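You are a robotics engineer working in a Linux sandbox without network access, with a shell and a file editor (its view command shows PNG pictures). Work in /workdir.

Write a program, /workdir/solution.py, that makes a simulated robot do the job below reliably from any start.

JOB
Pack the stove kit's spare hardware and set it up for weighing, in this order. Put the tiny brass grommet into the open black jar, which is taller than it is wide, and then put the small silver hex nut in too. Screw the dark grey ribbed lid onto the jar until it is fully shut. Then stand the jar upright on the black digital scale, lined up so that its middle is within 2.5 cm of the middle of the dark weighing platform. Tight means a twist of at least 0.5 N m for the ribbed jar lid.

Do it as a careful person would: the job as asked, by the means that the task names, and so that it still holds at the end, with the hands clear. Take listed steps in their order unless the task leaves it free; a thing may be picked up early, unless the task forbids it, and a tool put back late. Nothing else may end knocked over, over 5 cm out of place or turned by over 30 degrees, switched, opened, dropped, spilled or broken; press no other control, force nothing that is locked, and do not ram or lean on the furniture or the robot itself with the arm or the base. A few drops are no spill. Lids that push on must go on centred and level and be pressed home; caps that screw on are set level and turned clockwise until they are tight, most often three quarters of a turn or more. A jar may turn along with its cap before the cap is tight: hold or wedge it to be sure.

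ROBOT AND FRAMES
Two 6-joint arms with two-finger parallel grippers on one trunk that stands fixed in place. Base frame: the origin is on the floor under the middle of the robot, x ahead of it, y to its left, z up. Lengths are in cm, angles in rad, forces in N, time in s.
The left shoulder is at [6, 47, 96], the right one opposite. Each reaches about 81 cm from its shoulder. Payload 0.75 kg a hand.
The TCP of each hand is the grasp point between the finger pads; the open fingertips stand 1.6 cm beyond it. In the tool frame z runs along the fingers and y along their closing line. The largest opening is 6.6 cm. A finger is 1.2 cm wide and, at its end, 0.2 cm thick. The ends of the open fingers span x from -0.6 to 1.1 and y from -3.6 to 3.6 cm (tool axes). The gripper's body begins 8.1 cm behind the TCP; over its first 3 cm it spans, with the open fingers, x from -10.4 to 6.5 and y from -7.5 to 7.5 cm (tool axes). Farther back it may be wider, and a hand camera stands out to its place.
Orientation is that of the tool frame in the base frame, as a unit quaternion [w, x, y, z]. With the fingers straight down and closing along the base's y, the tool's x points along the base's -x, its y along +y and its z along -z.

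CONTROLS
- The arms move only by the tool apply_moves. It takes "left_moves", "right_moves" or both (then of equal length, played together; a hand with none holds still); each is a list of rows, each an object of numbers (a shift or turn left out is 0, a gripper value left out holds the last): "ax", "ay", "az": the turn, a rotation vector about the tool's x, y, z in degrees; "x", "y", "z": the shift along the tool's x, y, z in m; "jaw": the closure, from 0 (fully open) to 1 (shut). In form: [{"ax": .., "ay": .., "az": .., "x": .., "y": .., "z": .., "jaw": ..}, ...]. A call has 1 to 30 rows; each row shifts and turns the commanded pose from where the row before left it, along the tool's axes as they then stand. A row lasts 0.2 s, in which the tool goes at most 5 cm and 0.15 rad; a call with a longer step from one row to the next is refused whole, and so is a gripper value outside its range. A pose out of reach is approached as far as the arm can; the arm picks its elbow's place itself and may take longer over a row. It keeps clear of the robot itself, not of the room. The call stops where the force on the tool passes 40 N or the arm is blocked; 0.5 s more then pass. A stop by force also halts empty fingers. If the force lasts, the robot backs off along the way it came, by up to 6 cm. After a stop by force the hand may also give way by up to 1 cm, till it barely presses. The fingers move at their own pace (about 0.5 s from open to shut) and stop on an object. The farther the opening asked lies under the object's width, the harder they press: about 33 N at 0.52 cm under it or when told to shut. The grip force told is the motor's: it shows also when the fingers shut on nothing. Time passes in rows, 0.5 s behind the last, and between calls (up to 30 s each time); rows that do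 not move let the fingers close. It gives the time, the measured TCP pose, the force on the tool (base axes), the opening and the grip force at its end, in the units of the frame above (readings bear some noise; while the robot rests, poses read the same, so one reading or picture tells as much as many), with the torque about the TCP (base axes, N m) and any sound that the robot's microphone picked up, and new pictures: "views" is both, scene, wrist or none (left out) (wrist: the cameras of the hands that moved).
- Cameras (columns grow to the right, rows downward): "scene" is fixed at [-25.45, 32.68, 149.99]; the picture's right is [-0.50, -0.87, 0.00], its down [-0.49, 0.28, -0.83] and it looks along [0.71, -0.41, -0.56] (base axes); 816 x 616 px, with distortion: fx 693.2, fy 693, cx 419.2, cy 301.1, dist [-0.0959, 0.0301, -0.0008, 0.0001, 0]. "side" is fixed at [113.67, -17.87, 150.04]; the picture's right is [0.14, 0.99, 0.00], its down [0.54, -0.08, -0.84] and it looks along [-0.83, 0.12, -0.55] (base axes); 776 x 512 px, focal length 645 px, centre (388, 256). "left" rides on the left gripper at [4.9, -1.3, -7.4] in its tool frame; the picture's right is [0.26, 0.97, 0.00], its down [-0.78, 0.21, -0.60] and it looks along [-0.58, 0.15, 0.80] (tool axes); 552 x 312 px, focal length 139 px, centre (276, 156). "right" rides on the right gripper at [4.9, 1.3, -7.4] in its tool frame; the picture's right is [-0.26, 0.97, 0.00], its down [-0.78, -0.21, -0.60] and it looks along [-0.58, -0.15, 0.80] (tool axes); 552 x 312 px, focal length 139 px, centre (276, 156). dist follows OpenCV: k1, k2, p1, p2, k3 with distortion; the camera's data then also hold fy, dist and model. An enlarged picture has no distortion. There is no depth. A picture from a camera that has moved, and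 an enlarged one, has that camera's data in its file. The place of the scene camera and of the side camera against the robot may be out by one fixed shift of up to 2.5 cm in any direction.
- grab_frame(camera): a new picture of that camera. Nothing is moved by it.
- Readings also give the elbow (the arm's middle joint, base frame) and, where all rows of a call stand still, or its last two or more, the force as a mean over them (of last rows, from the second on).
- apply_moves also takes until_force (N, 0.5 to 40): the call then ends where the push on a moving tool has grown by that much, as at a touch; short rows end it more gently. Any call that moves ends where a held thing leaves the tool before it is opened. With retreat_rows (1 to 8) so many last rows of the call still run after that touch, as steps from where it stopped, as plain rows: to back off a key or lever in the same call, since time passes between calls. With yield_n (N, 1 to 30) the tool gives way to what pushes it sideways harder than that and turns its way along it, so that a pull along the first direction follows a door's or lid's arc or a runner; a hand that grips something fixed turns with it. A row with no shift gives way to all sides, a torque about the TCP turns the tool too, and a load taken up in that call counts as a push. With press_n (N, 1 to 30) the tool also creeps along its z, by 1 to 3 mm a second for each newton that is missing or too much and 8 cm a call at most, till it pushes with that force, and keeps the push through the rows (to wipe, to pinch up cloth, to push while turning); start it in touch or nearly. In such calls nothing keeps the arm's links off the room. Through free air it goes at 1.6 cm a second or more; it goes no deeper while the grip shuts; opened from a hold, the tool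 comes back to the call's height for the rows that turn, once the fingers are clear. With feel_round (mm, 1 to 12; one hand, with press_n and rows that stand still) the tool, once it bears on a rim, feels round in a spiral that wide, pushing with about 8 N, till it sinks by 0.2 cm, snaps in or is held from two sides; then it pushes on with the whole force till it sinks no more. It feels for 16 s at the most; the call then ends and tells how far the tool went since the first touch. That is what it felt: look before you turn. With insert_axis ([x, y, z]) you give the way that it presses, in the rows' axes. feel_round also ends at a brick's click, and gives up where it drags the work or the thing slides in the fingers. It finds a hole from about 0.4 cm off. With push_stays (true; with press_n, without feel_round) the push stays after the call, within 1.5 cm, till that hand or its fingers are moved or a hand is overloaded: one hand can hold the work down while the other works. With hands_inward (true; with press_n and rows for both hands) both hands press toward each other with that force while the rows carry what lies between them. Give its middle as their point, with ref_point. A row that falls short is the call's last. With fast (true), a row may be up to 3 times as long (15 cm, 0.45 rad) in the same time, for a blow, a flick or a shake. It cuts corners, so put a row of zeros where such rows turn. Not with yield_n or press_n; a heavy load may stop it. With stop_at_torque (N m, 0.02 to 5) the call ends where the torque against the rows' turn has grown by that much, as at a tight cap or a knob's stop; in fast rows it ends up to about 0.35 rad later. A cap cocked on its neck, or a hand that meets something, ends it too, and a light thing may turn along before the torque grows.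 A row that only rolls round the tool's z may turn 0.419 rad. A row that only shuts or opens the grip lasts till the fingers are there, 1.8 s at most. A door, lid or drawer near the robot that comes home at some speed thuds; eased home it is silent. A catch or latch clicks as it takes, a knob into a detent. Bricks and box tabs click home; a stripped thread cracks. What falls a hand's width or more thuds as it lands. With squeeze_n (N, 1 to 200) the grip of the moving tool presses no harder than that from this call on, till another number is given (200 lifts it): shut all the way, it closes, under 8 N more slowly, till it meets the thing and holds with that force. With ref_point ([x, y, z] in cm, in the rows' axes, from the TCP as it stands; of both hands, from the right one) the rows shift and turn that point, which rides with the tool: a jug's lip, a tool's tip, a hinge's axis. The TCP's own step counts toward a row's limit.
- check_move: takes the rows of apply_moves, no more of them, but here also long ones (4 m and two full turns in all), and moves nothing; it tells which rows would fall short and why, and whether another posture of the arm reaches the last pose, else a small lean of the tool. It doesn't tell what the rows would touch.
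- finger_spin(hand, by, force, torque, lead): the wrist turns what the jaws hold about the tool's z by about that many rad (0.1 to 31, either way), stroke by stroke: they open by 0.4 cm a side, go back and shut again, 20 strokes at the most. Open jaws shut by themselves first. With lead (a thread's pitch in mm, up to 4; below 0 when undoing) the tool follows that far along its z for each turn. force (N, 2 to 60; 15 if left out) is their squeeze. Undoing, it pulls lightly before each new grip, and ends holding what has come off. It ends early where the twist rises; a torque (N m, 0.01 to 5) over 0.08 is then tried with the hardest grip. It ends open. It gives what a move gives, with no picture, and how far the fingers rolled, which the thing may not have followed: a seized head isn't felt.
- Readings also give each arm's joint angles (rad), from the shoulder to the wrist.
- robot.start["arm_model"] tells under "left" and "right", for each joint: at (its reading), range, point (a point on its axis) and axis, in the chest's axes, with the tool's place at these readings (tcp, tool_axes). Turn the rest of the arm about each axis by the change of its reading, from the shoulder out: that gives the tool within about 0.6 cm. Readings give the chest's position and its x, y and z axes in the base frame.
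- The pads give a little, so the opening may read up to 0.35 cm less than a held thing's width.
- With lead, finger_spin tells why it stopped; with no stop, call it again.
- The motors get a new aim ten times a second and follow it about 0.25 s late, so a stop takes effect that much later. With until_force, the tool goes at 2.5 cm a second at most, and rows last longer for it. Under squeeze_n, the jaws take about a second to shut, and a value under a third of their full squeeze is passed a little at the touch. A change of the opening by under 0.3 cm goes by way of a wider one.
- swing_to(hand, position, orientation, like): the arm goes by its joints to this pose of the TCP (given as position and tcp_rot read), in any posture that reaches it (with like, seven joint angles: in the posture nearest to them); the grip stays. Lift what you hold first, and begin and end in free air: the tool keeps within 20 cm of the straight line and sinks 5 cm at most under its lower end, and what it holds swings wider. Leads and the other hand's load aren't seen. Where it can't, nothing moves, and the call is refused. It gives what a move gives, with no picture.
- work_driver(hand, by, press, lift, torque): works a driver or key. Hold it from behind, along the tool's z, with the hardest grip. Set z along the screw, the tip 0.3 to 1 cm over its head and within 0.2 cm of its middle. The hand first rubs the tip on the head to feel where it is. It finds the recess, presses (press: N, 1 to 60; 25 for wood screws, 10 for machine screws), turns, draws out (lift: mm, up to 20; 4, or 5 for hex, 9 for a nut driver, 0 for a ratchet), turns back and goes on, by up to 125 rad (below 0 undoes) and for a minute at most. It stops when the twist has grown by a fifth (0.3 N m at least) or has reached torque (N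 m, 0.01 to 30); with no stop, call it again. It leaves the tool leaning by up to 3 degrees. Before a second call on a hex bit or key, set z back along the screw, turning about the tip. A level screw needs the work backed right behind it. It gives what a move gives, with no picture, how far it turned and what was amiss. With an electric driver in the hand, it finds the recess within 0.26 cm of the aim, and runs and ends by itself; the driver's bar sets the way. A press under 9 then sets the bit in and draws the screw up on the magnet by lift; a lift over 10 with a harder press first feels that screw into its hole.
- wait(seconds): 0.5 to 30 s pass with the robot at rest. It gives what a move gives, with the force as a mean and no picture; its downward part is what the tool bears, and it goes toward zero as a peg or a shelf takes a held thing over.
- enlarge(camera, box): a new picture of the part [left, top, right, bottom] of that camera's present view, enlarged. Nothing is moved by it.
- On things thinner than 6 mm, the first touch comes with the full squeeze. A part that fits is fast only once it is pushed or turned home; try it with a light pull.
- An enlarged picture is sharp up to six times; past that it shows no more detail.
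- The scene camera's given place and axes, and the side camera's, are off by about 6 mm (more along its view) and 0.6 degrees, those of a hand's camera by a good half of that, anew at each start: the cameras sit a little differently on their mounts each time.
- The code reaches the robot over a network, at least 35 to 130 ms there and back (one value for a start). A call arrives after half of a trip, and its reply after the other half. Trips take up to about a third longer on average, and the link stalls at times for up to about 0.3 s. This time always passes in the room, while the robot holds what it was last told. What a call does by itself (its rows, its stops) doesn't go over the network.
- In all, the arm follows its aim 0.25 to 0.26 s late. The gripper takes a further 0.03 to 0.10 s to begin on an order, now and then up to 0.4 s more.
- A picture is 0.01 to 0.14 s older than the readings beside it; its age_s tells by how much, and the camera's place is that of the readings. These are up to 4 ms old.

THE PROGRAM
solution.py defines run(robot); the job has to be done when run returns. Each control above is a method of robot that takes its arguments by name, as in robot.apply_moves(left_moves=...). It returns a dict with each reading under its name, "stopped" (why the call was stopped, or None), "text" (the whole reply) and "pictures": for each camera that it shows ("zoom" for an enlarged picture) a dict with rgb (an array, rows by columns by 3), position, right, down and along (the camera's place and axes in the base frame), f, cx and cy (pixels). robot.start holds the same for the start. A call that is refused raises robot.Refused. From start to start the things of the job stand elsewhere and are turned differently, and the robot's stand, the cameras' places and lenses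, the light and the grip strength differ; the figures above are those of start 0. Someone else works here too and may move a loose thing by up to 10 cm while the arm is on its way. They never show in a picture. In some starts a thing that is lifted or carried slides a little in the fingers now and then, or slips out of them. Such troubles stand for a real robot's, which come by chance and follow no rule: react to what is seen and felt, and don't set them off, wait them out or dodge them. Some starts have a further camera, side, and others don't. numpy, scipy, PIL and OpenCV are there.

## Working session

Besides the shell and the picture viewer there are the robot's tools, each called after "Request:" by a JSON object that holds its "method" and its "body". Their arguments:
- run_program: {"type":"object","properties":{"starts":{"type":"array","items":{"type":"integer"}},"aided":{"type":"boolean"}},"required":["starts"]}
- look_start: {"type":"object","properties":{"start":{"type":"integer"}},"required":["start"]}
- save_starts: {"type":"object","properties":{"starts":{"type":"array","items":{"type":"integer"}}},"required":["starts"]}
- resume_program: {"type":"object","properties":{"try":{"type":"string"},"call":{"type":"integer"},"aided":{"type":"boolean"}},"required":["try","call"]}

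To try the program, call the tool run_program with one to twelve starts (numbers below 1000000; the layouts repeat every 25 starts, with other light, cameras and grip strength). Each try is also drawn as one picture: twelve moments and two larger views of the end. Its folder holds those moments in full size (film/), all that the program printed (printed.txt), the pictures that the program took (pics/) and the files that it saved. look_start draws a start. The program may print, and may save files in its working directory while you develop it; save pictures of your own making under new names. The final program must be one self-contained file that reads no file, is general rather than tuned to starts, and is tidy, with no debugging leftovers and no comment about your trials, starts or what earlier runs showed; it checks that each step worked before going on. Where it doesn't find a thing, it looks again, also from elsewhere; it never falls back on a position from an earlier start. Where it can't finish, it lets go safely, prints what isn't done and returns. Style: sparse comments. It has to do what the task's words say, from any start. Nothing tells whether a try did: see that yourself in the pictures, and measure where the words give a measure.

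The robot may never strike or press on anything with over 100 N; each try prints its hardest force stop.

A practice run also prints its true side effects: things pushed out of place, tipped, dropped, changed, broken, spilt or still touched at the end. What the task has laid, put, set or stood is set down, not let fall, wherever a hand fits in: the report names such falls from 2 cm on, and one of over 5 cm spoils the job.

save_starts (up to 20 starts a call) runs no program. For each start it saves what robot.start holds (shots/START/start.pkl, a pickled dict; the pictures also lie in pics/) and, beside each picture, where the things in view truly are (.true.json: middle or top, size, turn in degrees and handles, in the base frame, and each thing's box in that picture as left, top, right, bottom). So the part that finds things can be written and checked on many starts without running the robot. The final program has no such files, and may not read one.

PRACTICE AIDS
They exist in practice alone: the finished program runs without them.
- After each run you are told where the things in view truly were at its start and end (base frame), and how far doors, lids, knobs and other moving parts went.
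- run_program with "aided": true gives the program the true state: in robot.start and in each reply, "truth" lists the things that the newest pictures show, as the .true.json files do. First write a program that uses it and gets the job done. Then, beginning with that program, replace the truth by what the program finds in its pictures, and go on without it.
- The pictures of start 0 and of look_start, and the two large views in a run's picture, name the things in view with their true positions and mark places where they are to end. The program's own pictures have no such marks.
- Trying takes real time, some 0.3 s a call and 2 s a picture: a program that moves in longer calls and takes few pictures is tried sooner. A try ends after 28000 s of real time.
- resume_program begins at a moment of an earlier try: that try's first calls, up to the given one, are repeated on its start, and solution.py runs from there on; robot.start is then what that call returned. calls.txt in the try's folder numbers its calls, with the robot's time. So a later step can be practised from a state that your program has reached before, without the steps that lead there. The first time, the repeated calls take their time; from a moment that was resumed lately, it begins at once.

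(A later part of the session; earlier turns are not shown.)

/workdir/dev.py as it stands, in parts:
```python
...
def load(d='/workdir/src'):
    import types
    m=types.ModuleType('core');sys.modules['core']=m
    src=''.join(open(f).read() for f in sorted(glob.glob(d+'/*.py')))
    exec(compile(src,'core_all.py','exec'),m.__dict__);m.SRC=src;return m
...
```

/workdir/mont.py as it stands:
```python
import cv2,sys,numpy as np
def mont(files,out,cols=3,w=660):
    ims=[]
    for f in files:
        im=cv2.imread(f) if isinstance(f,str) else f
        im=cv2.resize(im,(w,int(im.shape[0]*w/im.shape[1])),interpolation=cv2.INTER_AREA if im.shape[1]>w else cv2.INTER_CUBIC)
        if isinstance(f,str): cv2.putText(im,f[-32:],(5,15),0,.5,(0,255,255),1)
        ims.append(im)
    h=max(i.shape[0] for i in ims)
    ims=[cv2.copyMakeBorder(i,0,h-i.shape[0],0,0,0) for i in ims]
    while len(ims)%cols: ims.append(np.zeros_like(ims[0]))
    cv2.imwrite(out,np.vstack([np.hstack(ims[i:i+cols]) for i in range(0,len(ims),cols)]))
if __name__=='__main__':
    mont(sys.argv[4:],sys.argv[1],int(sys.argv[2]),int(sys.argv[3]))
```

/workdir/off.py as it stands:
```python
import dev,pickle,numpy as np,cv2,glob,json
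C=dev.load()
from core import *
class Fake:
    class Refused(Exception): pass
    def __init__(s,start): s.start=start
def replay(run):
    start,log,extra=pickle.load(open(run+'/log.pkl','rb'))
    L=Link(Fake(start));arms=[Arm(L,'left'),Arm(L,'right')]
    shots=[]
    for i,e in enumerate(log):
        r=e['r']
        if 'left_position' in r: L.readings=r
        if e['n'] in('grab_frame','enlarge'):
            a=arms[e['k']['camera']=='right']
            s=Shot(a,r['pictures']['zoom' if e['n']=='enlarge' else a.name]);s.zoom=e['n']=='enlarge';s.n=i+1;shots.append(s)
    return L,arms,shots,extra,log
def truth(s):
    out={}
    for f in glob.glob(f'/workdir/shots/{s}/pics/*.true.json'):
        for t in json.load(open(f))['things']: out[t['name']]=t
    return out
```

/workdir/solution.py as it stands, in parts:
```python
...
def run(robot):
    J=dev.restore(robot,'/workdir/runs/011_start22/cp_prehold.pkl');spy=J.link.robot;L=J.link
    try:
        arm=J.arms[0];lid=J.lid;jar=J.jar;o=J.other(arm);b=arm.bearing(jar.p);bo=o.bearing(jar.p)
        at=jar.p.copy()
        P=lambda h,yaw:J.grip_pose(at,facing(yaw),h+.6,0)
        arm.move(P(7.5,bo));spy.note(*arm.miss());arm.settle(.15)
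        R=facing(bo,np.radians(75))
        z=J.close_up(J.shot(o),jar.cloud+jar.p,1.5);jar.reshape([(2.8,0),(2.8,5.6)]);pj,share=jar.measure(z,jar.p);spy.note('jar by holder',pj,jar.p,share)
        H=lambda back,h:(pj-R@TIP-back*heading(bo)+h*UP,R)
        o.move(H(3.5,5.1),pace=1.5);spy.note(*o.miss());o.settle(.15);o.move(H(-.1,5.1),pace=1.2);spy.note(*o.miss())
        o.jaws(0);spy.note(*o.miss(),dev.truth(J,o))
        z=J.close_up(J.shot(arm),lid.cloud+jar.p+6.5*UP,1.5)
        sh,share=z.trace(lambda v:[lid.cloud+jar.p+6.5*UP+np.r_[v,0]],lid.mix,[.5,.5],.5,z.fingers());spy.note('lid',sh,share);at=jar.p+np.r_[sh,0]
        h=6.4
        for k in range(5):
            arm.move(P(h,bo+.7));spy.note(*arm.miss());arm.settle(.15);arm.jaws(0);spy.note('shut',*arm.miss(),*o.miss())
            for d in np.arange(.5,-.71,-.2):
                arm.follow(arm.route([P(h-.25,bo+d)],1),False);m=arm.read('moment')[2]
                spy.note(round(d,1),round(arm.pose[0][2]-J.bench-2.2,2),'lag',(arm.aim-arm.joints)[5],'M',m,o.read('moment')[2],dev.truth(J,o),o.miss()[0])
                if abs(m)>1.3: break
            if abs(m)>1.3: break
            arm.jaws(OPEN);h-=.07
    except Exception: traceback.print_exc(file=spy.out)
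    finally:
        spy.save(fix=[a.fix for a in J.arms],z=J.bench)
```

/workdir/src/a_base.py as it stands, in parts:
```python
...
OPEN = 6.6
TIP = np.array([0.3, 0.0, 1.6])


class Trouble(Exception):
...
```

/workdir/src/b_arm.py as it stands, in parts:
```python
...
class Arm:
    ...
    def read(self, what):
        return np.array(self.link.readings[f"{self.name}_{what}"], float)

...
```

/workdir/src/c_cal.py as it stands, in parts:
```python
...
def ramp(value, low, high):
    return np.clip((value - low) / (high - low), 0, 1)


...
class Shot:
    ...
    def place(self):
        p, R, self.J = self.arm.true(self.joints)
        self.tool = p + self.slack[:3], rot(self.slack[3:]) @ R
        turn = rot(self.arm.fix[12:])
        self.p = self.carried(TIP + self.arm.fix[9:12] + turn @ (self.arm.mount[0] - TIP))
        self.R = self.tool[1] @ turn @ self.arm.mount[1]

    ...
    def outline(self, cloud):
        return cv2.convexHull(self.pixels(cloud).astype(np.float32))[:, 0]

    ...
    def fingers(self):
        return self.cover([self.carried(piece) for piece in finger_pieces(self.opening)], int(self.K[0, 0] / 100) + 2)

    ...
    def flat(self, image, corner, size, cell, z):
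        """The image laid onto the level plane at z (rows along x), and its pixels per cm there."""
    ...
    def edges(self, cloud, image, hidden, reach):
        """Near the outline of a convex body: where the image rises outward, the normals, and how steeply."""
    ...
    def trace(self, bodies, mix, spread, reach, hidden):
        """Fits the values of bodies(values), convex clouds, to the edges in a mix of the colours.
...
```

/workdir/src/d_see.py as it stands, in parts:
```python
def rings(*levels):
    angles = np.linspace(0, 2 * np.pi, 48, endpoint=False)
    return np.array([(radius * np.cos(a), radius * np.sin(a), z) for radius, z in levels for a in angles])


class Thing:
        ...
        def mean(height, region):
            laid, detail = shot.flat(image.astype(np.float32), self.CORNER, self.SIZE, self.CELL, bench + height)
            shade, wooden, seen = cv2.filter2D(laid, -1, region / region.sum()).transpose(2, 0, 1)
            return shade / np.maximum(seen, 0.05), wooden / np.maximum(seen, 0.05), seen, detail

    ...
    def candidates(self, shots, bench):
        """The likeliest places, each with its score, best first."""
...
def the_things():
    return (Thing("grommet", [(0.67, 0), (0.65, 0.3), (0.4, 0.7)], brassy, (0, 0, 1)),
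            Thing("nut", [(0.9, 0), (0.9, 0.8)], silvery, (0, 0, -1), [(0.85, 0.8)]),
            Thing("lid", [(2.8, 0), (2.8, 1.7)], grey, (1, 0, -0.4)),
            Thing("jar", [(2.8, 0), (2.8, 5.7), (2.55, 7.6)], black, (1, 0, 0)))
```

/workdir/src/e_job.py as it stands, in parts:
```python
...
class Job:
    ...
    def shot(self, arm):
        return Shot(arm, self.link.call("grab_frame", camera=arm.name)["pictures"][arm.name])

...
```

View /workdir/v/a.png

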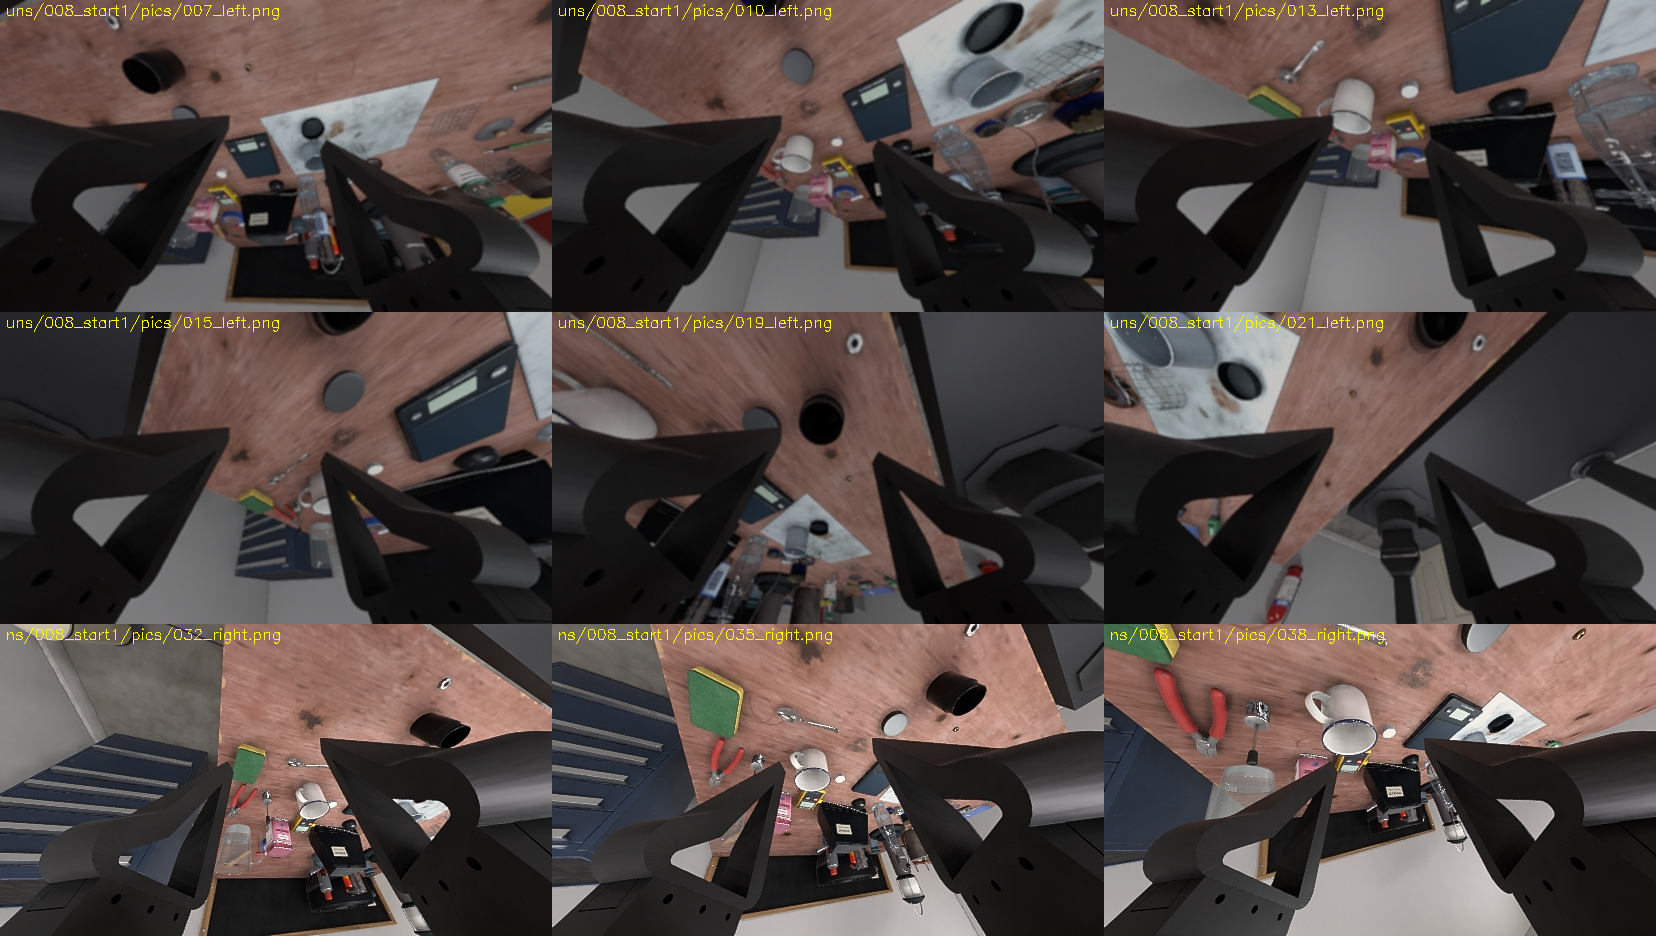

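```bash
cd /workdir && cat > t12.py <<'E'
from off import *
from mont import mont
ims=[]
for s in (1,4,8,22):
    job,n,rd=pickle.load(open(f'runs/008_start{s}/cp_survey.pkl','rb'))
    P=np.array(truth(s)['scale platform']['top'])
    best=[]
    for sh in job.shots:
        img=sh.rgb.copy();img[sh.fingers()]=(255,0,255)
        laid,det=sh.flat(img,P[:2]-14,(280,280),.1,job.bench+1.8)
        ok=(laid.sum(2)>0)&~((laid[...,0]==255)&(laid[...,1]==0))
        best.append(((np.minimum(det,8)*ok)[40:200,70:210].mean(),laid))
    best.sort(key=lambda b:-b[0])
    for b,l in best[:4]:
        l=np.clip((l/255.)**.7*255,0,255).astype(np.uint8)[...,::-1].copy()
        for k in range(0,280,20): cv2.line(l,(k,0),(k,4 if k!=140 else 12),(0,255,255));cv2.line(l,(0,k),(4 if k!=140 else 12,k),(0,255,255))
        ims.append(l)
mont(ims,'v/a.png',4,400)
E
python3 t12.py; grep -n "grip_force\|w [0-9.]* [23][0-9]" -o -h runs/00[4-8]*/out.txt | head -0; for d in runs/00[4-8]*; do echo $d $(grep -o "w [0-9.]* [0-9.]*" $d/out.txt | awk '{print $3}' | sort -n | tail -1); done; grep -n "in \[\|spot\|over" runs/008_start22/out.txt; python3 -c "
from off import *
job,n,rd=pickle.load(open('runs/008_start1/cp_survey.pkl','rb'));print(job.arms[0].limits,job.arms[0].mount)"
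```

```text
runs/004_start0
runs/004_start2
runs/004_start7
runs/005_start3
runs/006_start6
runs/007_start0 26.4
runs/007_start15 24.8
runs/007_start17 26.3
runs/007_start9 23.3
runs/008_start1 0.2
runs/008_start22 33.2
runs/008_start4 25.8
runs/008_start8 0.2
30:# spot grommet [42.7  27.2  86.07] 0.539 1.0
42:# spot jar [31.65 17.99 86.07] 0.867 0.58
45:# over [-0.05 -0.02 -0.03] 0.004
47:# in [-0.02 -0.04 -0.03] 0.006
52:# spot jar [31.7  18.01 86.07] 0.868 0.56
55:# spot nut [25.61 13.7  86.07] 0.681 1.0
66:# spot jar [31.63 17.96 86.07] 0.867 0.529
68:# over [-0.02  0.07 -0.06] 0.004
70:# in [ 0.03 -0.05 -0.04] 0.003
75:# spot jar [31.64 17.88 86.07] 0.839 0.627
[[-3.05  3.05]
 [-1.82  1.22]
 [ 0.03  3.11]
 [-3.05  3.05]
 [-1.83  2.2 ]
 [-3.05  3.05]] (array([ 4.89, -1.33, -7.48]), array([[ 0.26, -0.78, -0.58],
       [ 0.97,  0.21,  0.15],
       [ 0.  , -0.6 ,  0.8 ]]))grep: runs/004_start0/out.txt: No such file or directory
grep: runs/004_start2/out.txt: No such file or directory
grep: runs/004_start7/out.txt: No such file or directory
```

View /workdir/v/a.png

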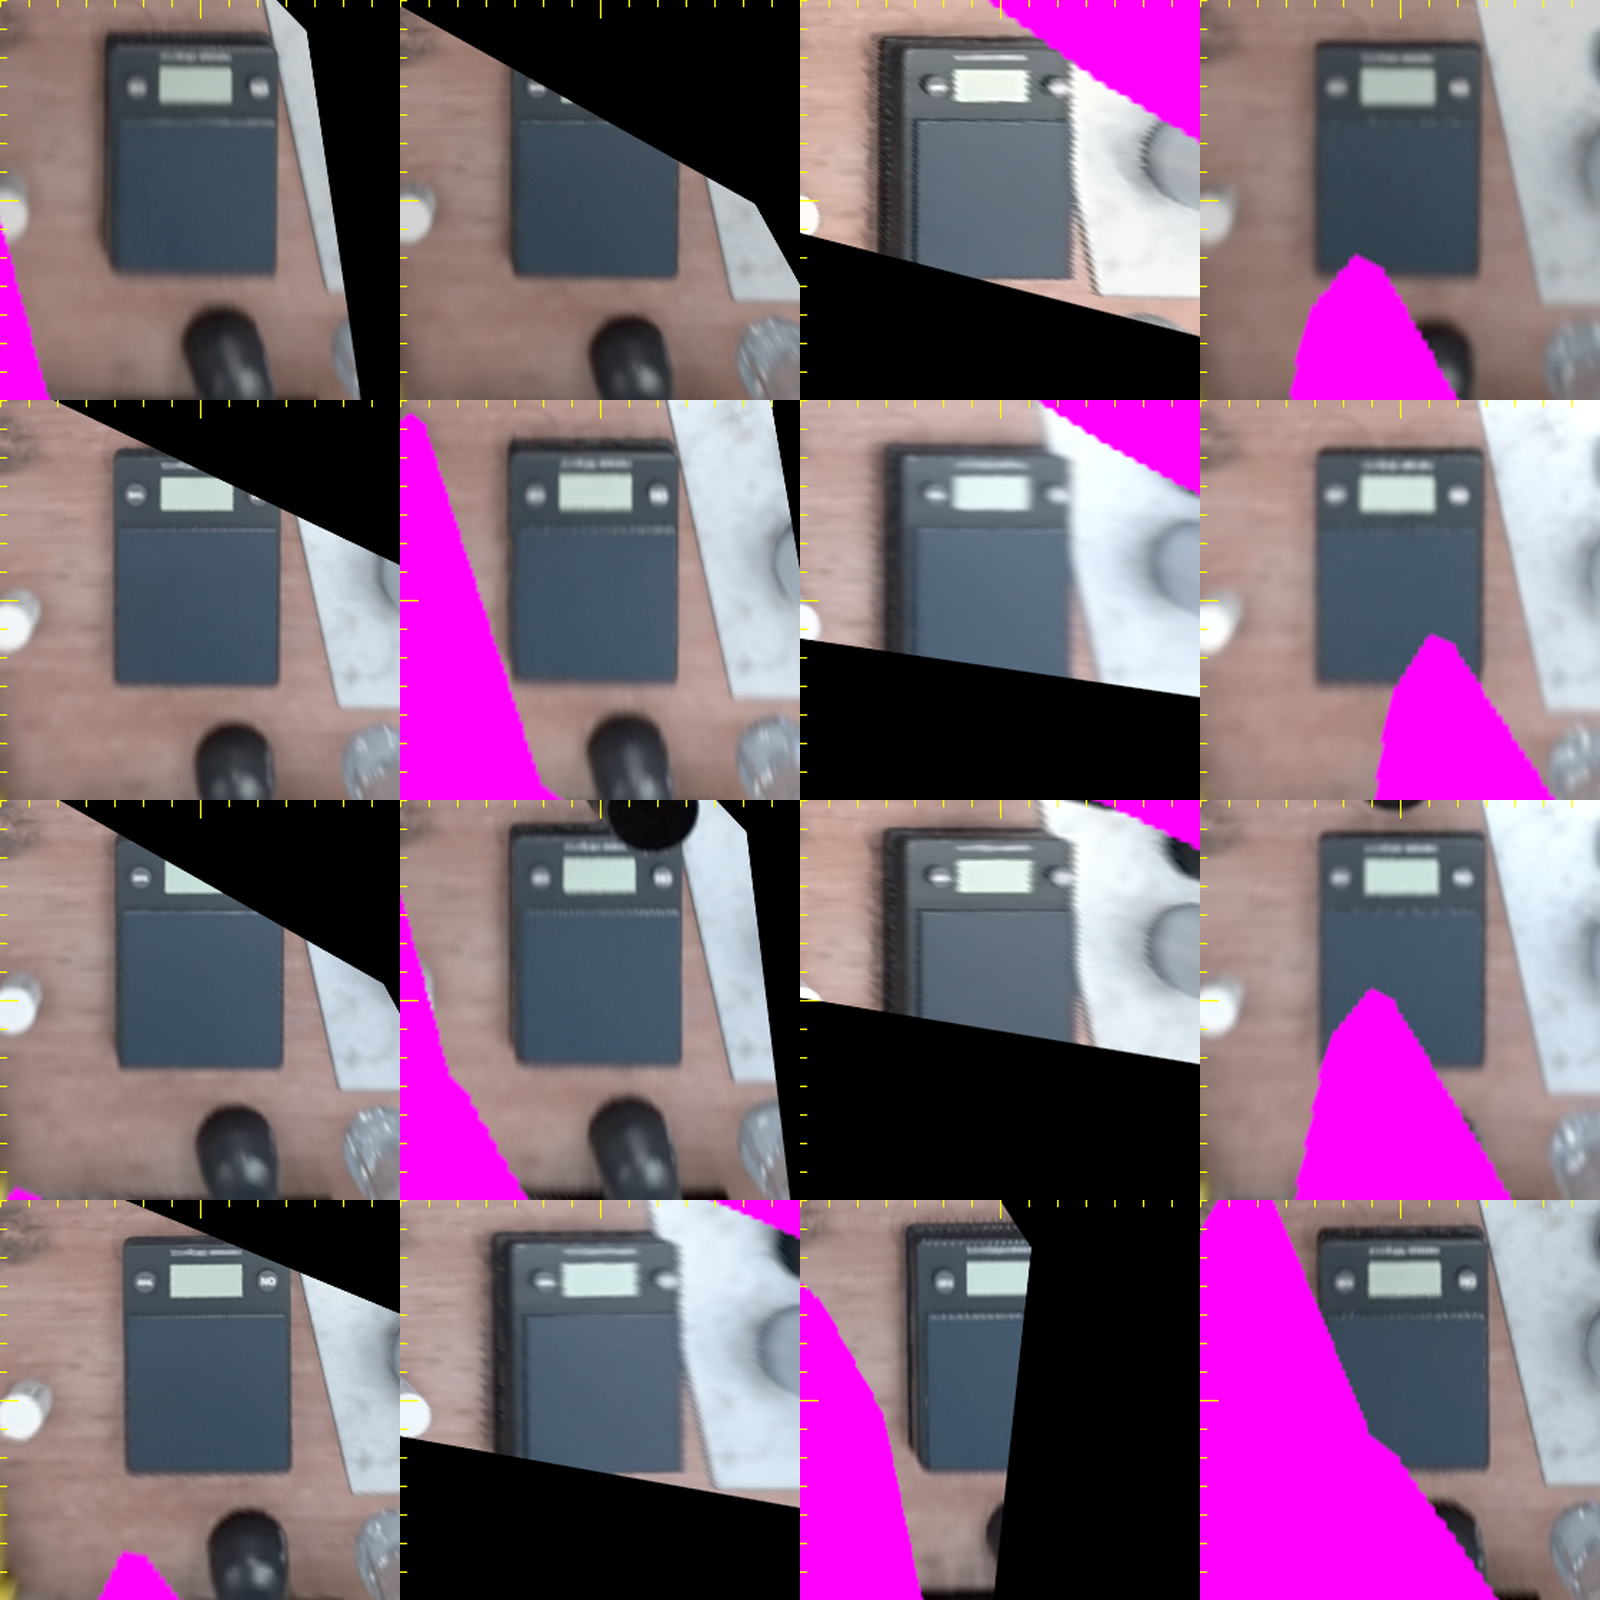

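```bash
cd /workdir && ls runs/008_start22/pics | grep png | tail -22 | tr '\n' ' '; ls runs/012_start22/pics | grep png | tr '\n' ' '; cat > t13.py <<'E'
import cv2,numpy as np,glob
from mont import mont
fs=sorted(glob.glob('runs/008_start22/pics/*zoom.png'))[-9:]+sorted(glob.glob('runs/012_start22/pics/*zoom.png'))+sorted(glob.glob('runs/012_start22/pics/*right.png'))[-1:]
ims=[]
for f in fs:
    im=cv2.imread(f);im=np.clip((im/255.)**.5*255,0,255).astype(np.uint8);cv2.putText(im,f[-28:],(5,15),0,.6,(0,255,255),1);ims.append(im)
mont(ims,'v/a.png',3,552)
E
python3 t13.py
```

```text
067_left.png 068_zoom.png 072_left.png 073_zoom.png 076_left.png 077_zoom.png 082_left.png 083_right.png 089_left.png 090_zoom.png 094_left.png 095_zoom.png 099_left.png 100_zoom.png 104_left.png 105_zoom.png 108_left.png 109_zoom.png 113_left.png 114_right.png 120_left.png 121_zoom.png 196_scene.png 198_right.png 199_zoom.png 203_right.png 204_left.png 205_zoom.png 211_right.png 213_right.png 215_right.png 217_right.png 219_right.png 222_right.png 224_right.png 229_right.png 232_right.png 234_right.png 236_right.png 238_right.png 240_right.png 242_right.png 248_right.png 250_right.png 252_right.png 254_right.png 256_right.png 258_right.png 261_right.png 273_right.png 275_right.png 277_right.png 279_right.png 
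```

View /workdir/v/a.png

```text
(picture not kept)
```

```bash
cd /workdir && cat > t14.py <<'E'
from off import *
L,arms,shots,extra,log=replay('runs/008_start22')
job,n,rd=pickle.load(open('runs/008_start22/cp_parts.pkl','rb'))
for a,b in zip(arms,job.arms): a.fix=b.fix;a.mount=b.mount
for s in shots: s.place()
z=[s for s in shots if s.zoom and s.n>47]
print([s.n for s in z],job.jar.p)
for s in z:
    if np.linalg.norm(s.tool[0][:2]-job.jar.p[:2])<6 and s.tool[0][2]>97:
        for mix in ((1,0,0),):
            v,sh=s.trace(lambda v:[rings((2.55+v[2],7.6))+job.jar.p+np.r_[v[:2],0]],mix,[1,1,.3],.5,s.fingers());print(s.n,s.p,v,sh)
            v,sh=s.trace(lambda v:[rings((2.8,0),(2.8,5.6),(2.55+v[2],7.6))+job.jar.p+np.r_[v[:2],0]],mix,[1,1,.3],.5,s.fingers());print('   ',v,sh)
L,arms,shots,extra,log=replay('runs/012_start22')
job,n,rd=pickle.load(open('runs/011_start22/cp_prehold.pkl','rb'))
for a,b in zip(arms,job.arms): a.fix=b.fix;a.mount=b.mount
for s in shots: s.place()
z=[s for s in shots if s.zoom]
ims=[]
for s in z:
    im=np.clip((s.rgb/255.)**.5*255,0,255).astype(np.uint8)[...,::-1].copy();im=cv2.resize(im,None,fx=2,fy=2)
    p=np.array([31.5,18.37,86.07]) if s is z[0] else job.jar.p
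    for c in (rings((2.8,0),(2.8,5.6)),rings((2.8,6.4),(2.8,8.1))):
        cv2.polylines(im,[np.int32((s.outline(c+p)+.5)*2)],True,(0,255,0),1)
    ims.append(im)
from mont import mont
mont(ims,'v/a.png',1,1104)
E
python3 t14.py; cat > t15.py <<'E'
from off import *
for s in (1,4,8,22):
    job,n,rd=pickle.load(open(f'runs/008_start{s}/cp_survey.pkl','rb'))
    T=truth(s)
    for t,n in zip(the_things(),('brass grommet','nut','ribbed jar lid','black parts jar')):
        print(s,t.name,T[n]['centre'][:2],[(tuple(np.round(p[:2],1).tolist()),round(c,2)) for p,c in t.candidates(job.shots,job.bench)])
E
time python3 t15.py
```

```text
[51, 57, 61, 65, 76, 80, 85, 89, 93, 103] [31.64 17.88 86.07]
65 [ 30.88  17.01 105.93] [-0.04  0.14 -0.05] 1.0
    [-0.03  0.17 -0.07] 1.0
76 [ 30.94  17.4  105.83] [-0.    0.16 -0.06] 1.0
    [ 0.01  0.17 -0.07] 1.0
93 [ 30.93  16.93 105.9 ] [-0.08  0.1  -0.06] 1.0
    [-0.06  0.15 -0.09] 1.0
103 [ 30.87  17.14 105.85] [-0.05  0.03 -0.05] 1.0
    [-0.04  0.04 -0.06] 1.0
1 grommet [37.1, 25.9] [((49.6, -23.2), 0.27), ((37.2, 25.6), 0.27), ((49.2, -28.8), 0.19), ((57.4, -23.8), 0.17)]
1 nut [26.0, 7.6] [((26.2, 7.8), 0.64), ((50.8, -13.4), 0.32), ((62.8, 6.0), 0.32), ((48.0, 25.0), 0.32)]
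1 lid [43.0, 8.0] [((42.6, 8.0), 0.9), ((50.0, -14.2), 0.28), ((65.8, -18.2), 0.22), ((58.6, -25.6), 0.2)]
1 jar [33.3, 11.6] [((33.4, 11.6), 0.84), ((23.6, 43.4), 0.24), ((23.2, 10.4), 0.19), ((22.8, 2.6), 0.19)]
4 grommet [33.3, 20.8] [((34.0, 20.6), 0.31), ((50.2, -28.4), 0.26), ((58.8, -29.2), 0.13), ((60.4, -30.6), 0.13)]
4 nut [29.9, 8.3] [((30.4, 8.0), 0.69), ((51.6, -21.4), 0.44), ((51.2, -19.2), 0.42), ((50.6, -12.8), 0.37)]
4 lid [43.0, 3.0] [((43.4, 2.8), 0.89), ((65.8, -22.8), 0.31), ((50.8, -19.6), 0.3), ((53.4, 9.0), 0.2)]
4 jar [31.0, 14.6] [((31.6, 14.4), 0.88), ((22.2, -19.0), 0.22), ((20.8, 22.8), 0.19), ((23.6, 8.4), 0.18)]
8 grommet [36.5, 19.5] [((36.0, 19.4), 0.53), ((49.0, -23.0), 0.29), ((48.8, -28.6), 0.19), ((57.0, -23.6), 0.18)]
8 nut [26.8, 10.7] [((26.4, 10.8), 0.73), ((50.6, -15.8), 0.32), ((49.2, -5.6), 0.32), ((62.0, 5.2), 0.32)]
8 lid [43.0, 8.0] [((42.4, 8.2), 0.95), ((49.8, -14.2), 0.31), ((64.4, -18.2), 0.3), ((52.4, 14.2), 0.24)]
8 jar [44.8, 18.8] [((43.6, 18.6), 0.53), ((22.8, 43.2), 0.24), ((21.4, -17.4), 0.19), ((22.2, -6.4), 0.19)]
22 grommet [43.2, 27.0] [((42.6, 27.0), 0.5), ((49.8, -27.8), 0.27), ((49.4, -33.2), 0.16), ((57.8, -28.2), 0.13)]
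22 nut [26.0, 13.6] [((25.6, 13.6), 0.68), ((50.8, -18.4), 0.42), ((51.2, -20.8), 0.38), ((47.4, 20.8), 0.36)]
22 lid [43.0, 3.0] [((42.6, 3.4), 0.93), ((50.0, -19.0), 0.32), ((65.8, -22.6), 0.29), ((20.4, 50.6), 0.19)]
22 jar [32.0, 17.9] [((31.6, 18.0), 0.87), ((31.8, 13.8), 0.25), ((21.2, -19.0), 0.21), ((22.2, 2.8), 0.18)]
real	0m16.607s
user	0m16.485s
sys	0m0.666s
```

View /workdir/v/a.png

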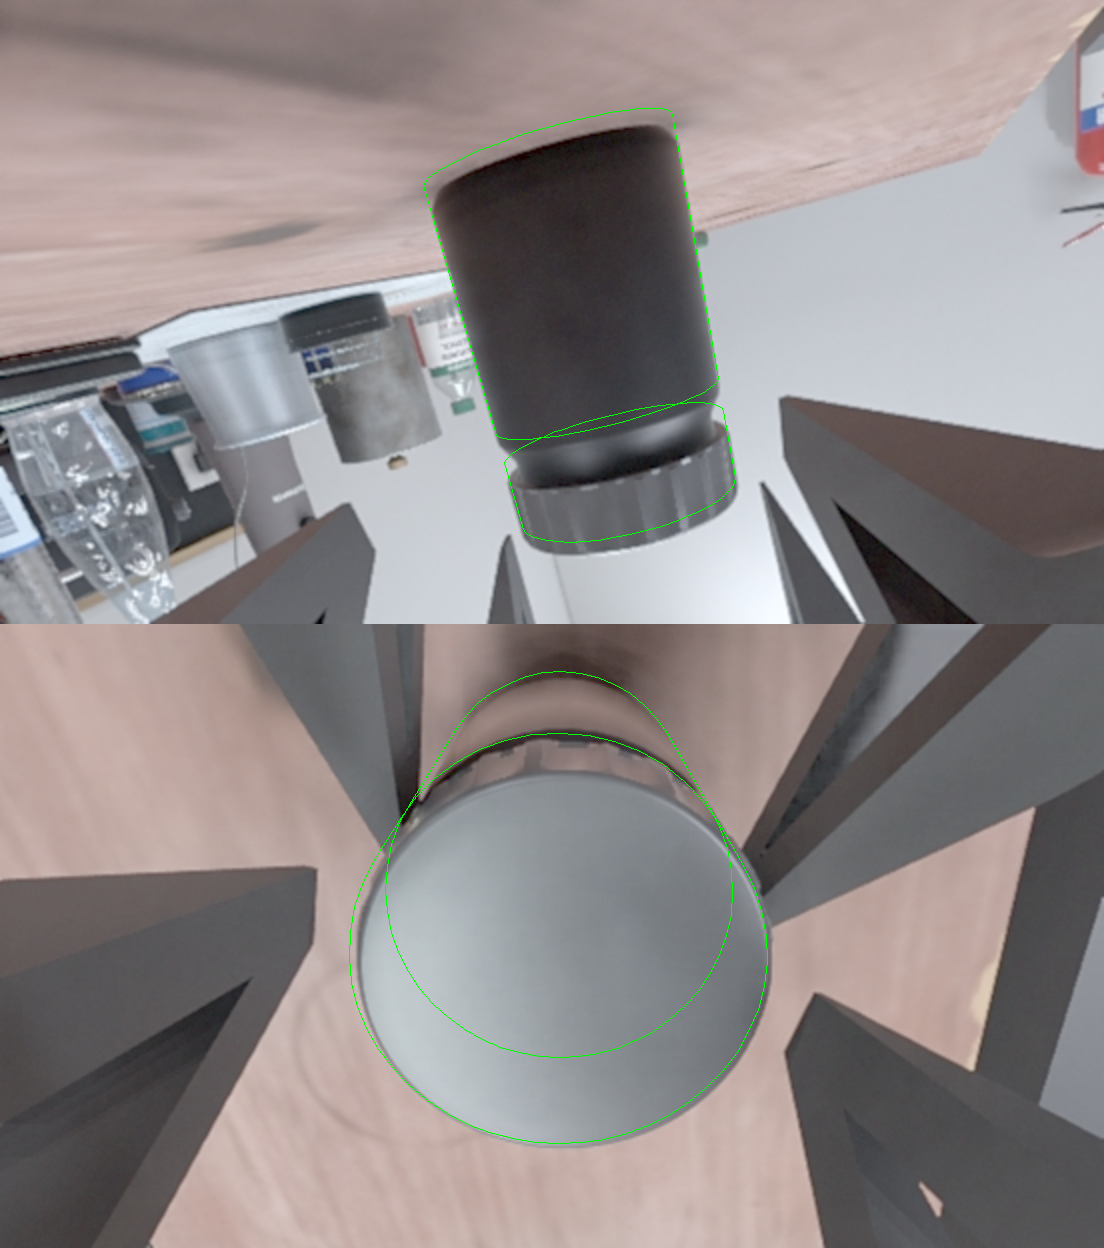

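```bash
cd /workdir && cat > src/d_see.py <<'E'


def rings(*levels):
    angles = np.linspace(0, 2 * np.pi, 48, endpoint=False)
    return np.array([(radius * np.cos(a), radius * np.sin(a), z) for radius, z in levels for a in angles])


def wooden(light, red, yellow):
    return ramp(abs(red), 0.22, 0.12) * ramp(abs(yellow), 0.2, 0.1) * ramp(light, -1.2, -0.8)


def pale(light, red, yellow):
    return ramp(red, -0.12, -0.22) * ramp(light, 0.1, 0.3) * ramp(yellow, 0.2, 0.1)


def brassy(light, red, yellow):
    return ramp(yellow, 0.1, 0.3) * ramp(red, -0.3, -0.2)


def silvery(light, red, yellow):
    return ramp(red, -0.1, -0.2) * ramp(light, -0.2, 0.2) * ramp(yellow, 0.15, 0.05)


def grey(light, red, yellow):
    return ramp(red, -0.15, -0.25) * ramp(abs(light + 0.3), 0.8, 0.6)


def slate(light, red, yellow):
    return ramp(red, -0.12, -0.22) * ramp(light, 0.25, 0) * ramp(yellow, 0.15, 0.05)


def black(light, red, yellow):
    return ramp(light, -0.7, -1.1)


def map_place(index, z):
    return np.r_[MAP_CORNER + np.array(index) * MAP_CELL, z]


def map_offsets(reach):
    half = int(reach / MAP_CELL)
    return np.mgrid[-half:half + 1, -half:half + 1] * MAP_CELL


def mapped(shot, shades, hidden, z):
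    """Maps of some shades and of what is seen at all, and the shot's pixels per cm."""
    tints = shot.tints()
    image = np.dstack([shade(*tints) for shade in shades] + [np.ones_like(tints[0])]) * ~hidden[..., None]
    return shot.flat(image.astype(np.float32), MAP_CORNER, MAP_SIZE, MAP_CELL, z)


def averaged(maps, region):
    """Each shade's mean over a region round every place, and the share of the region that is seen."""
    *sums, seen = cv2.filter2D(maps, -1, region / region.sum()).transpose(2, 0, 1)
    return [total / np.maximum(seen, 0.05) for total in sums] + [seen]


class Thing:
    """A round thing that stands on the bench: its shape, its look, its grip and where it was last seen."""

    def __init__(self, name, profile, shade, mix, grip, traced=None):
        self.name, self.shade, self.mix, self.grip = name, shade, mix, grip
        self.cloud, self.traced = rings(*profile), rings(*(traced or profile))
        self.radius, self.height = np.max(profile, 0)
        self.p = None

    def ground(self, *tints):
        return np.maximum(wooden(*tints), pale(*tints) * (self.shade is brassy))

    def evidence(self, shot, bench):
        """For each place on the bench: how much the shot looks like the thing there, and how well it is seen."""
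        hidden = shot.fingers()
        if self.shade is not black:
            across = int(shot.K[0, 0] / 14)
            hidden |= cv2.morphologyEx(np.uint8(shot.tints()[0] < -1.2), cv2.MORPH_OPEN, np.ones((across, across))) > 0
        distance = np.hypot(*map_offsets(self.radius + 1.3))
        disc, ring = distance < 0.85 * self.radius, abs(distance - self.radius - 0.8) < 0.35
        top, detail = mapped(shot, (self.shade, self.ground), hidden, bench + self.height)
        inside, _, seen = averaged(top, disc)
        around, ground, _ = averaged(top, ring)
        if self.shade is black:
            inside = np.minimum(inside, averaged(mapped(shot, [black], hidden, bench + self.height / 2)[0], disc)[0])
            around = around / 2
        usual = 0.4 if self.height > 2 * self.radius else 0.8 if self.radius > 1 else 0.95
        score = np.maximum(inside - around, 0) * ramp(ground, usual - 0.45, usual)
        return score, ramp(seen, 0.6, 0.9) * ramp(detail * min(self.radius, 1), 1.2, 5)

    def candidates(self, shots, bench):
        """The likeliest places, each with its score, best first."""
        scores, weights = np.array([self.evidence(shot, bench) for shot in shots]).transpose(1, 0, 2, 3)
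        fused, found = (scores * weights).sum(0) / (weights.sum(0) + 0.15), []
        for _ in range(3):
            i, j = np.unravel_index(fused.argmax(), fused.shape)
            found.append((map_place((i, j), bench), float(fused[i, j])))
            cv2.circle(fused, (int(j), int(i)), int((self.radius + 1.5) / MAP_CELL), 0, -1)
        return found

    def measure(self, shot, p):
        """The place near p at which the outline fits best, and the share of it that lies on edges."""
        shift, share = shot.trace(lambda v: [self.traced + p + np.r_[v, 0]], self.mix, [1, 1], 0.5, shot.fingers())
        return p + np.r_[shift, 0], share


class Scale:
    """The scale: a slate-coloured plate with a pale display in front of its platform."""

    HEIGHT = 1.8

    def __init__(self):
        self.p, self.yaw = None, 0.0

    def find(self, shots, bench):
        """Finds the middle of the platform and the way from the display to it."""
        views = [mapped(shot, (slate, pale), shot.fingers(), bench + self.HEIGHT) for shot in shots]
        total = sum(maps * ramp(detail, 1, 6)[..., None] ** 2 for maps, detail in views)
        maps = (total / np.maximum(total[..., 2:], 0.05)).astype(np.float32)
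        x, y = map_offsets(15)

        def fit(yaw):
            along, across = x * np.cos(yaw) + y * np.sin(yaw), abs(y * np.cos(yaw) - x * np.sin(yaw))
            body = np.maximum(abs(along + 2.85) - 8.15, across - 5.75)
            display = np.maximum(abs(along + 7.95) - 1.2, across - 2.5)
            plate, _, seen = averaged(maps, (body < 0) & (display > 0.3))
            _, lit, shown = averaged(maps, display < 0)
            score = np.maximum(plate - averaged(maps, abs(body - 0.9) < 0.6)[0], 0) * ramp(seen, 0.2, 0.4)
            score *= (lit - averaged(maps, abs(display - 0.4) < 0.3)[1]) * ramp(shown, 0.5, 0.8)
            return score.max(), yaw, np.unravel_index(score.argmax(), score.shape)

        yaw = max(map(fit, np.arange(-np.pi, np.pi, 0.2)))[1]
        score, yaw, index = max(map(fit, yaw + np.linspace(-0.15, 0.15, 11)))
        self.score = score
        if score > 0.25:
            self.p, self.yaw = map_place(index, bench + self.HEIGHT), yaw
        return score > 0.25


# The fingertips' height over a thing's foot, their opening before the grip, the squeeze and the held width.
Grip = namedtuple("Grip", "height opening squeeze width")


def the_things():
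    wide = (5.1, 5.9)
    return (Thing("grommet", [(0.67, 0), (0.65, 0.3), (0.4, 0.7)], brassy, (0, -0.8, 1.3), Grip(-0.05, 3.2, 15, (0.95, 1.5))),
            Thing("nut", [(0.9, 0), (0.9, 0.8)], silvery, (0, 0, -1), Grip(-0.05, 3.2, 200, (1.3, 2.0)), [(0.85, 0.8)]),
            Thing("lid", [(2.8, 0), (2.8, 1.7)], grey, (1, 0, -0.4), Grip(0.6, OPEN, 200, wide)),
            Thing("jar", [(2.8, 0.2), (2.78, 5.6), (2.49, 7.6)], black, (1, 0, 0), Grip(4, OPEN, 200, wide)),
            Thing("closed jar", [(2.8, 0), (2.8, 7.9)], grey, (1, 0, -0.4), Grip(4, OPEN, 200, wide), [(2.8, 6.2), (2.8, 7.9)]))
E
python3 - <<'E'
import re
p='/workdir/src/a_base.py';s=open(p).read()
s=s.replace('import cv2\n','from collections import namedtuple\n\nimport cv2\n')
s=s.replace("TIP = np.array([0.3, 0.0, 1.6])\n","TIP = np.array([0.3, 0.0, 1.6])\nMAP_CORNER, MAP_CELL, MAP_SIZE = np.array([14.0, -52.0]), 0.2, (360, 540)\n")
open(p,'w').write(s)
E
cat > t15.py <<'E'
from off import *
import time
for s in (1,4,8,22):
    job,n,rd=pickle.load(open(f'runs/008_start{s}/cp_survey.pkl','rb'))
    T=truth(s)
    for t,n in zip(the_things(),('brass grommet','nut','ribbed jar lid','black parts jar')):
        print(s,t.name,T[n]['centre'][:2],[(tuple(np.round(p[:2],1).tolist()),round(c,2)) for p,c in t.candidates(job.shots,job.bench)])
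    S=Scale();t=time.time();S.find(job.shots,job.bench);print(' scale',T['scale platform']['top'],S.p,round(S.yaw,2),S.score,time.time()-t)
    for sh in job.shots:
        S=Scale()
        if s==1 or s==8: print('   ',S.find([sh],job.bench),S.p,round(S.yaw,2),round(S.score,2))
E
time python3 t15.py
```

```text
1 grommet [37.1, 25.9] [((37.4, 25.6), 0.27), ((71.8, 50.0), 0.14), ((49.4, -23.2), 0.11)]
1 nut [26.0, 7.6] [((26.2, 7.8), 0.64), ((50.2, -8.4), 0.24), ((49.6, -4.2), 0.21)]
1 lid [43.0, 8.0] [((42.6, 8.0), 0.9), ((73.6, 31.6), 0.51), ((74.2, -28.0), 0.44)]
1 jar [33.3, 11.6] [((33.4, 11.6), 0.84), ((79.4, 26.0), 0.36), ((71.6, 49.6), 0.33)]
 scale [62.2, 19.0, 87.8] [62.   18.6  88.02] -0.0 0.7198801 3.090261459350586
    True [62.2  19.2  88.02] 0.03 0.8
    True [62.2  18.8  88.02] -0.0 0.89
    False None 0.0 0.13
    True [62.   18.6  88.02] -0.0 0.89
    True [62.   18.6  88.02] -0.0 0.81
    False None 0.0 0.14
    True [61.8  19.   88.02] -0.0 0.73
    False None 0.0 0.07
    False None 0.0 0.07
    False None 0.0 0.1
    True [62.2  17.6  88.02] -0.08 0.69
    True [62.   18.2  88.02] -0.03 0.71
    False None 0.0 0.17
    False None 0.0 0.14
    False None 0.0 0.15
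    True [62.2  18.2  88.02] -0.0 0.56
4 grommet [33.3, 20.8] [((34.0, 20.6), 0.31), ((72.4, 45.2), 0.13), ((50.4, -28.2), 0.1)]
4 nut [29.9, 8.3] [((30.4, 8.0), 0.69), ((50.6, -12.8), 0.32), ((51.6, -21.4), 0.28)]
4 lid [43.0, 3.0] [((43.4, 2.8), 0.89), ((75.6, -32.4), 0.4), ((73.8, 26.6), 0.4)]
4 jar [31.0, 14.6] [((31.6, 14.4), 0.88), ((80.4, 20.6), 0.45), ((71.4, 45.8), 0.38)]
 scale [62.2, 14.0, 87.8] [62.6  13.6  87.63] -0.0 0.7260396 3.0350148677825928
8 grommet [36.5, 19.5] [((36.0, 19.4), 0.53), ((49.0, -23.0), 0.13), ((70.8, 50.4), 0.12)]
8 nut [26.8, 10.7] [((26.4, 10.8), 0.73), ((49.8, -8.6), 0.27), ((49.2, -5.4), 0.27)]
8 lid [43.0, 8.0] [((42.4, 8.2), 0.95), ((73.8, -27.4), 0.45), ((72.8, 32.0), 0.43)]
8 jar [44.8, 18.8] [((43.8, 18.6), 0.65), ((70.6, 50.4), 0.39), ((82.2, 8.6), 0.34)]
 scale [62.2, 19.0, 87.8] [61.4  18.8  88.07] -0.0 0.6802461 3.0051567554473877
    True [61.4  19.2  88.07] -0.0 0.81
    True [61.4  19.   88.07] -0.0 0.86
    True [61.8  18.8  88.07] 0.17 0.37
    True [61.4  18.8  88.07] -0.0 0.8
    True [61.4  18.8  88.07] -0.0 0.68
    False None 0.0 0.19
    True [61.2  19.2  88.07] -0.0 0.39
    False None 0.0 0.03
    False None 0.0 0.07
    False None 0.0 0.1
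    True [61.6  18.   88.07] -0.05 0.68
    True [61.4  18.6  88.07] -0.0 0.7
    False None 0.0 0.02
    False None 0.0 0.18
    False None 0.0 0.12
    True [61.4  18.4  88.07] -0.0 0.55
22 grommet [43.2, 27.0] [((42.6, 27.0), 0.5), ((49.8, -27.6), 0.1), ((70.6, 45.6), 0.08)]
22 nut [26.0, 13.6] [((25.6, 13.6), 0.68), ((50.2, -12.8), 0.28), ((49.6, -10.6), 0.24)]
22 lid [43.0, 3.0] [((42.6, 3.4), 0.93), ((74.6, -32.0), 0.47), ((72.8, 27.4), 0.45)]
22 jar [32.0, 17.9] [((31.6, 18.0), 0.87), ((70.2, 46.8), 0.41), ((79.6, 21.2), 0.36)]
 scale [62.2, 14.0, 87.8] [61.6  14.2  87.87] -0.0 0.70426726 2.953594207763672
real	2m1.878s
user	2m1.490s
sys	0m0.762s
```

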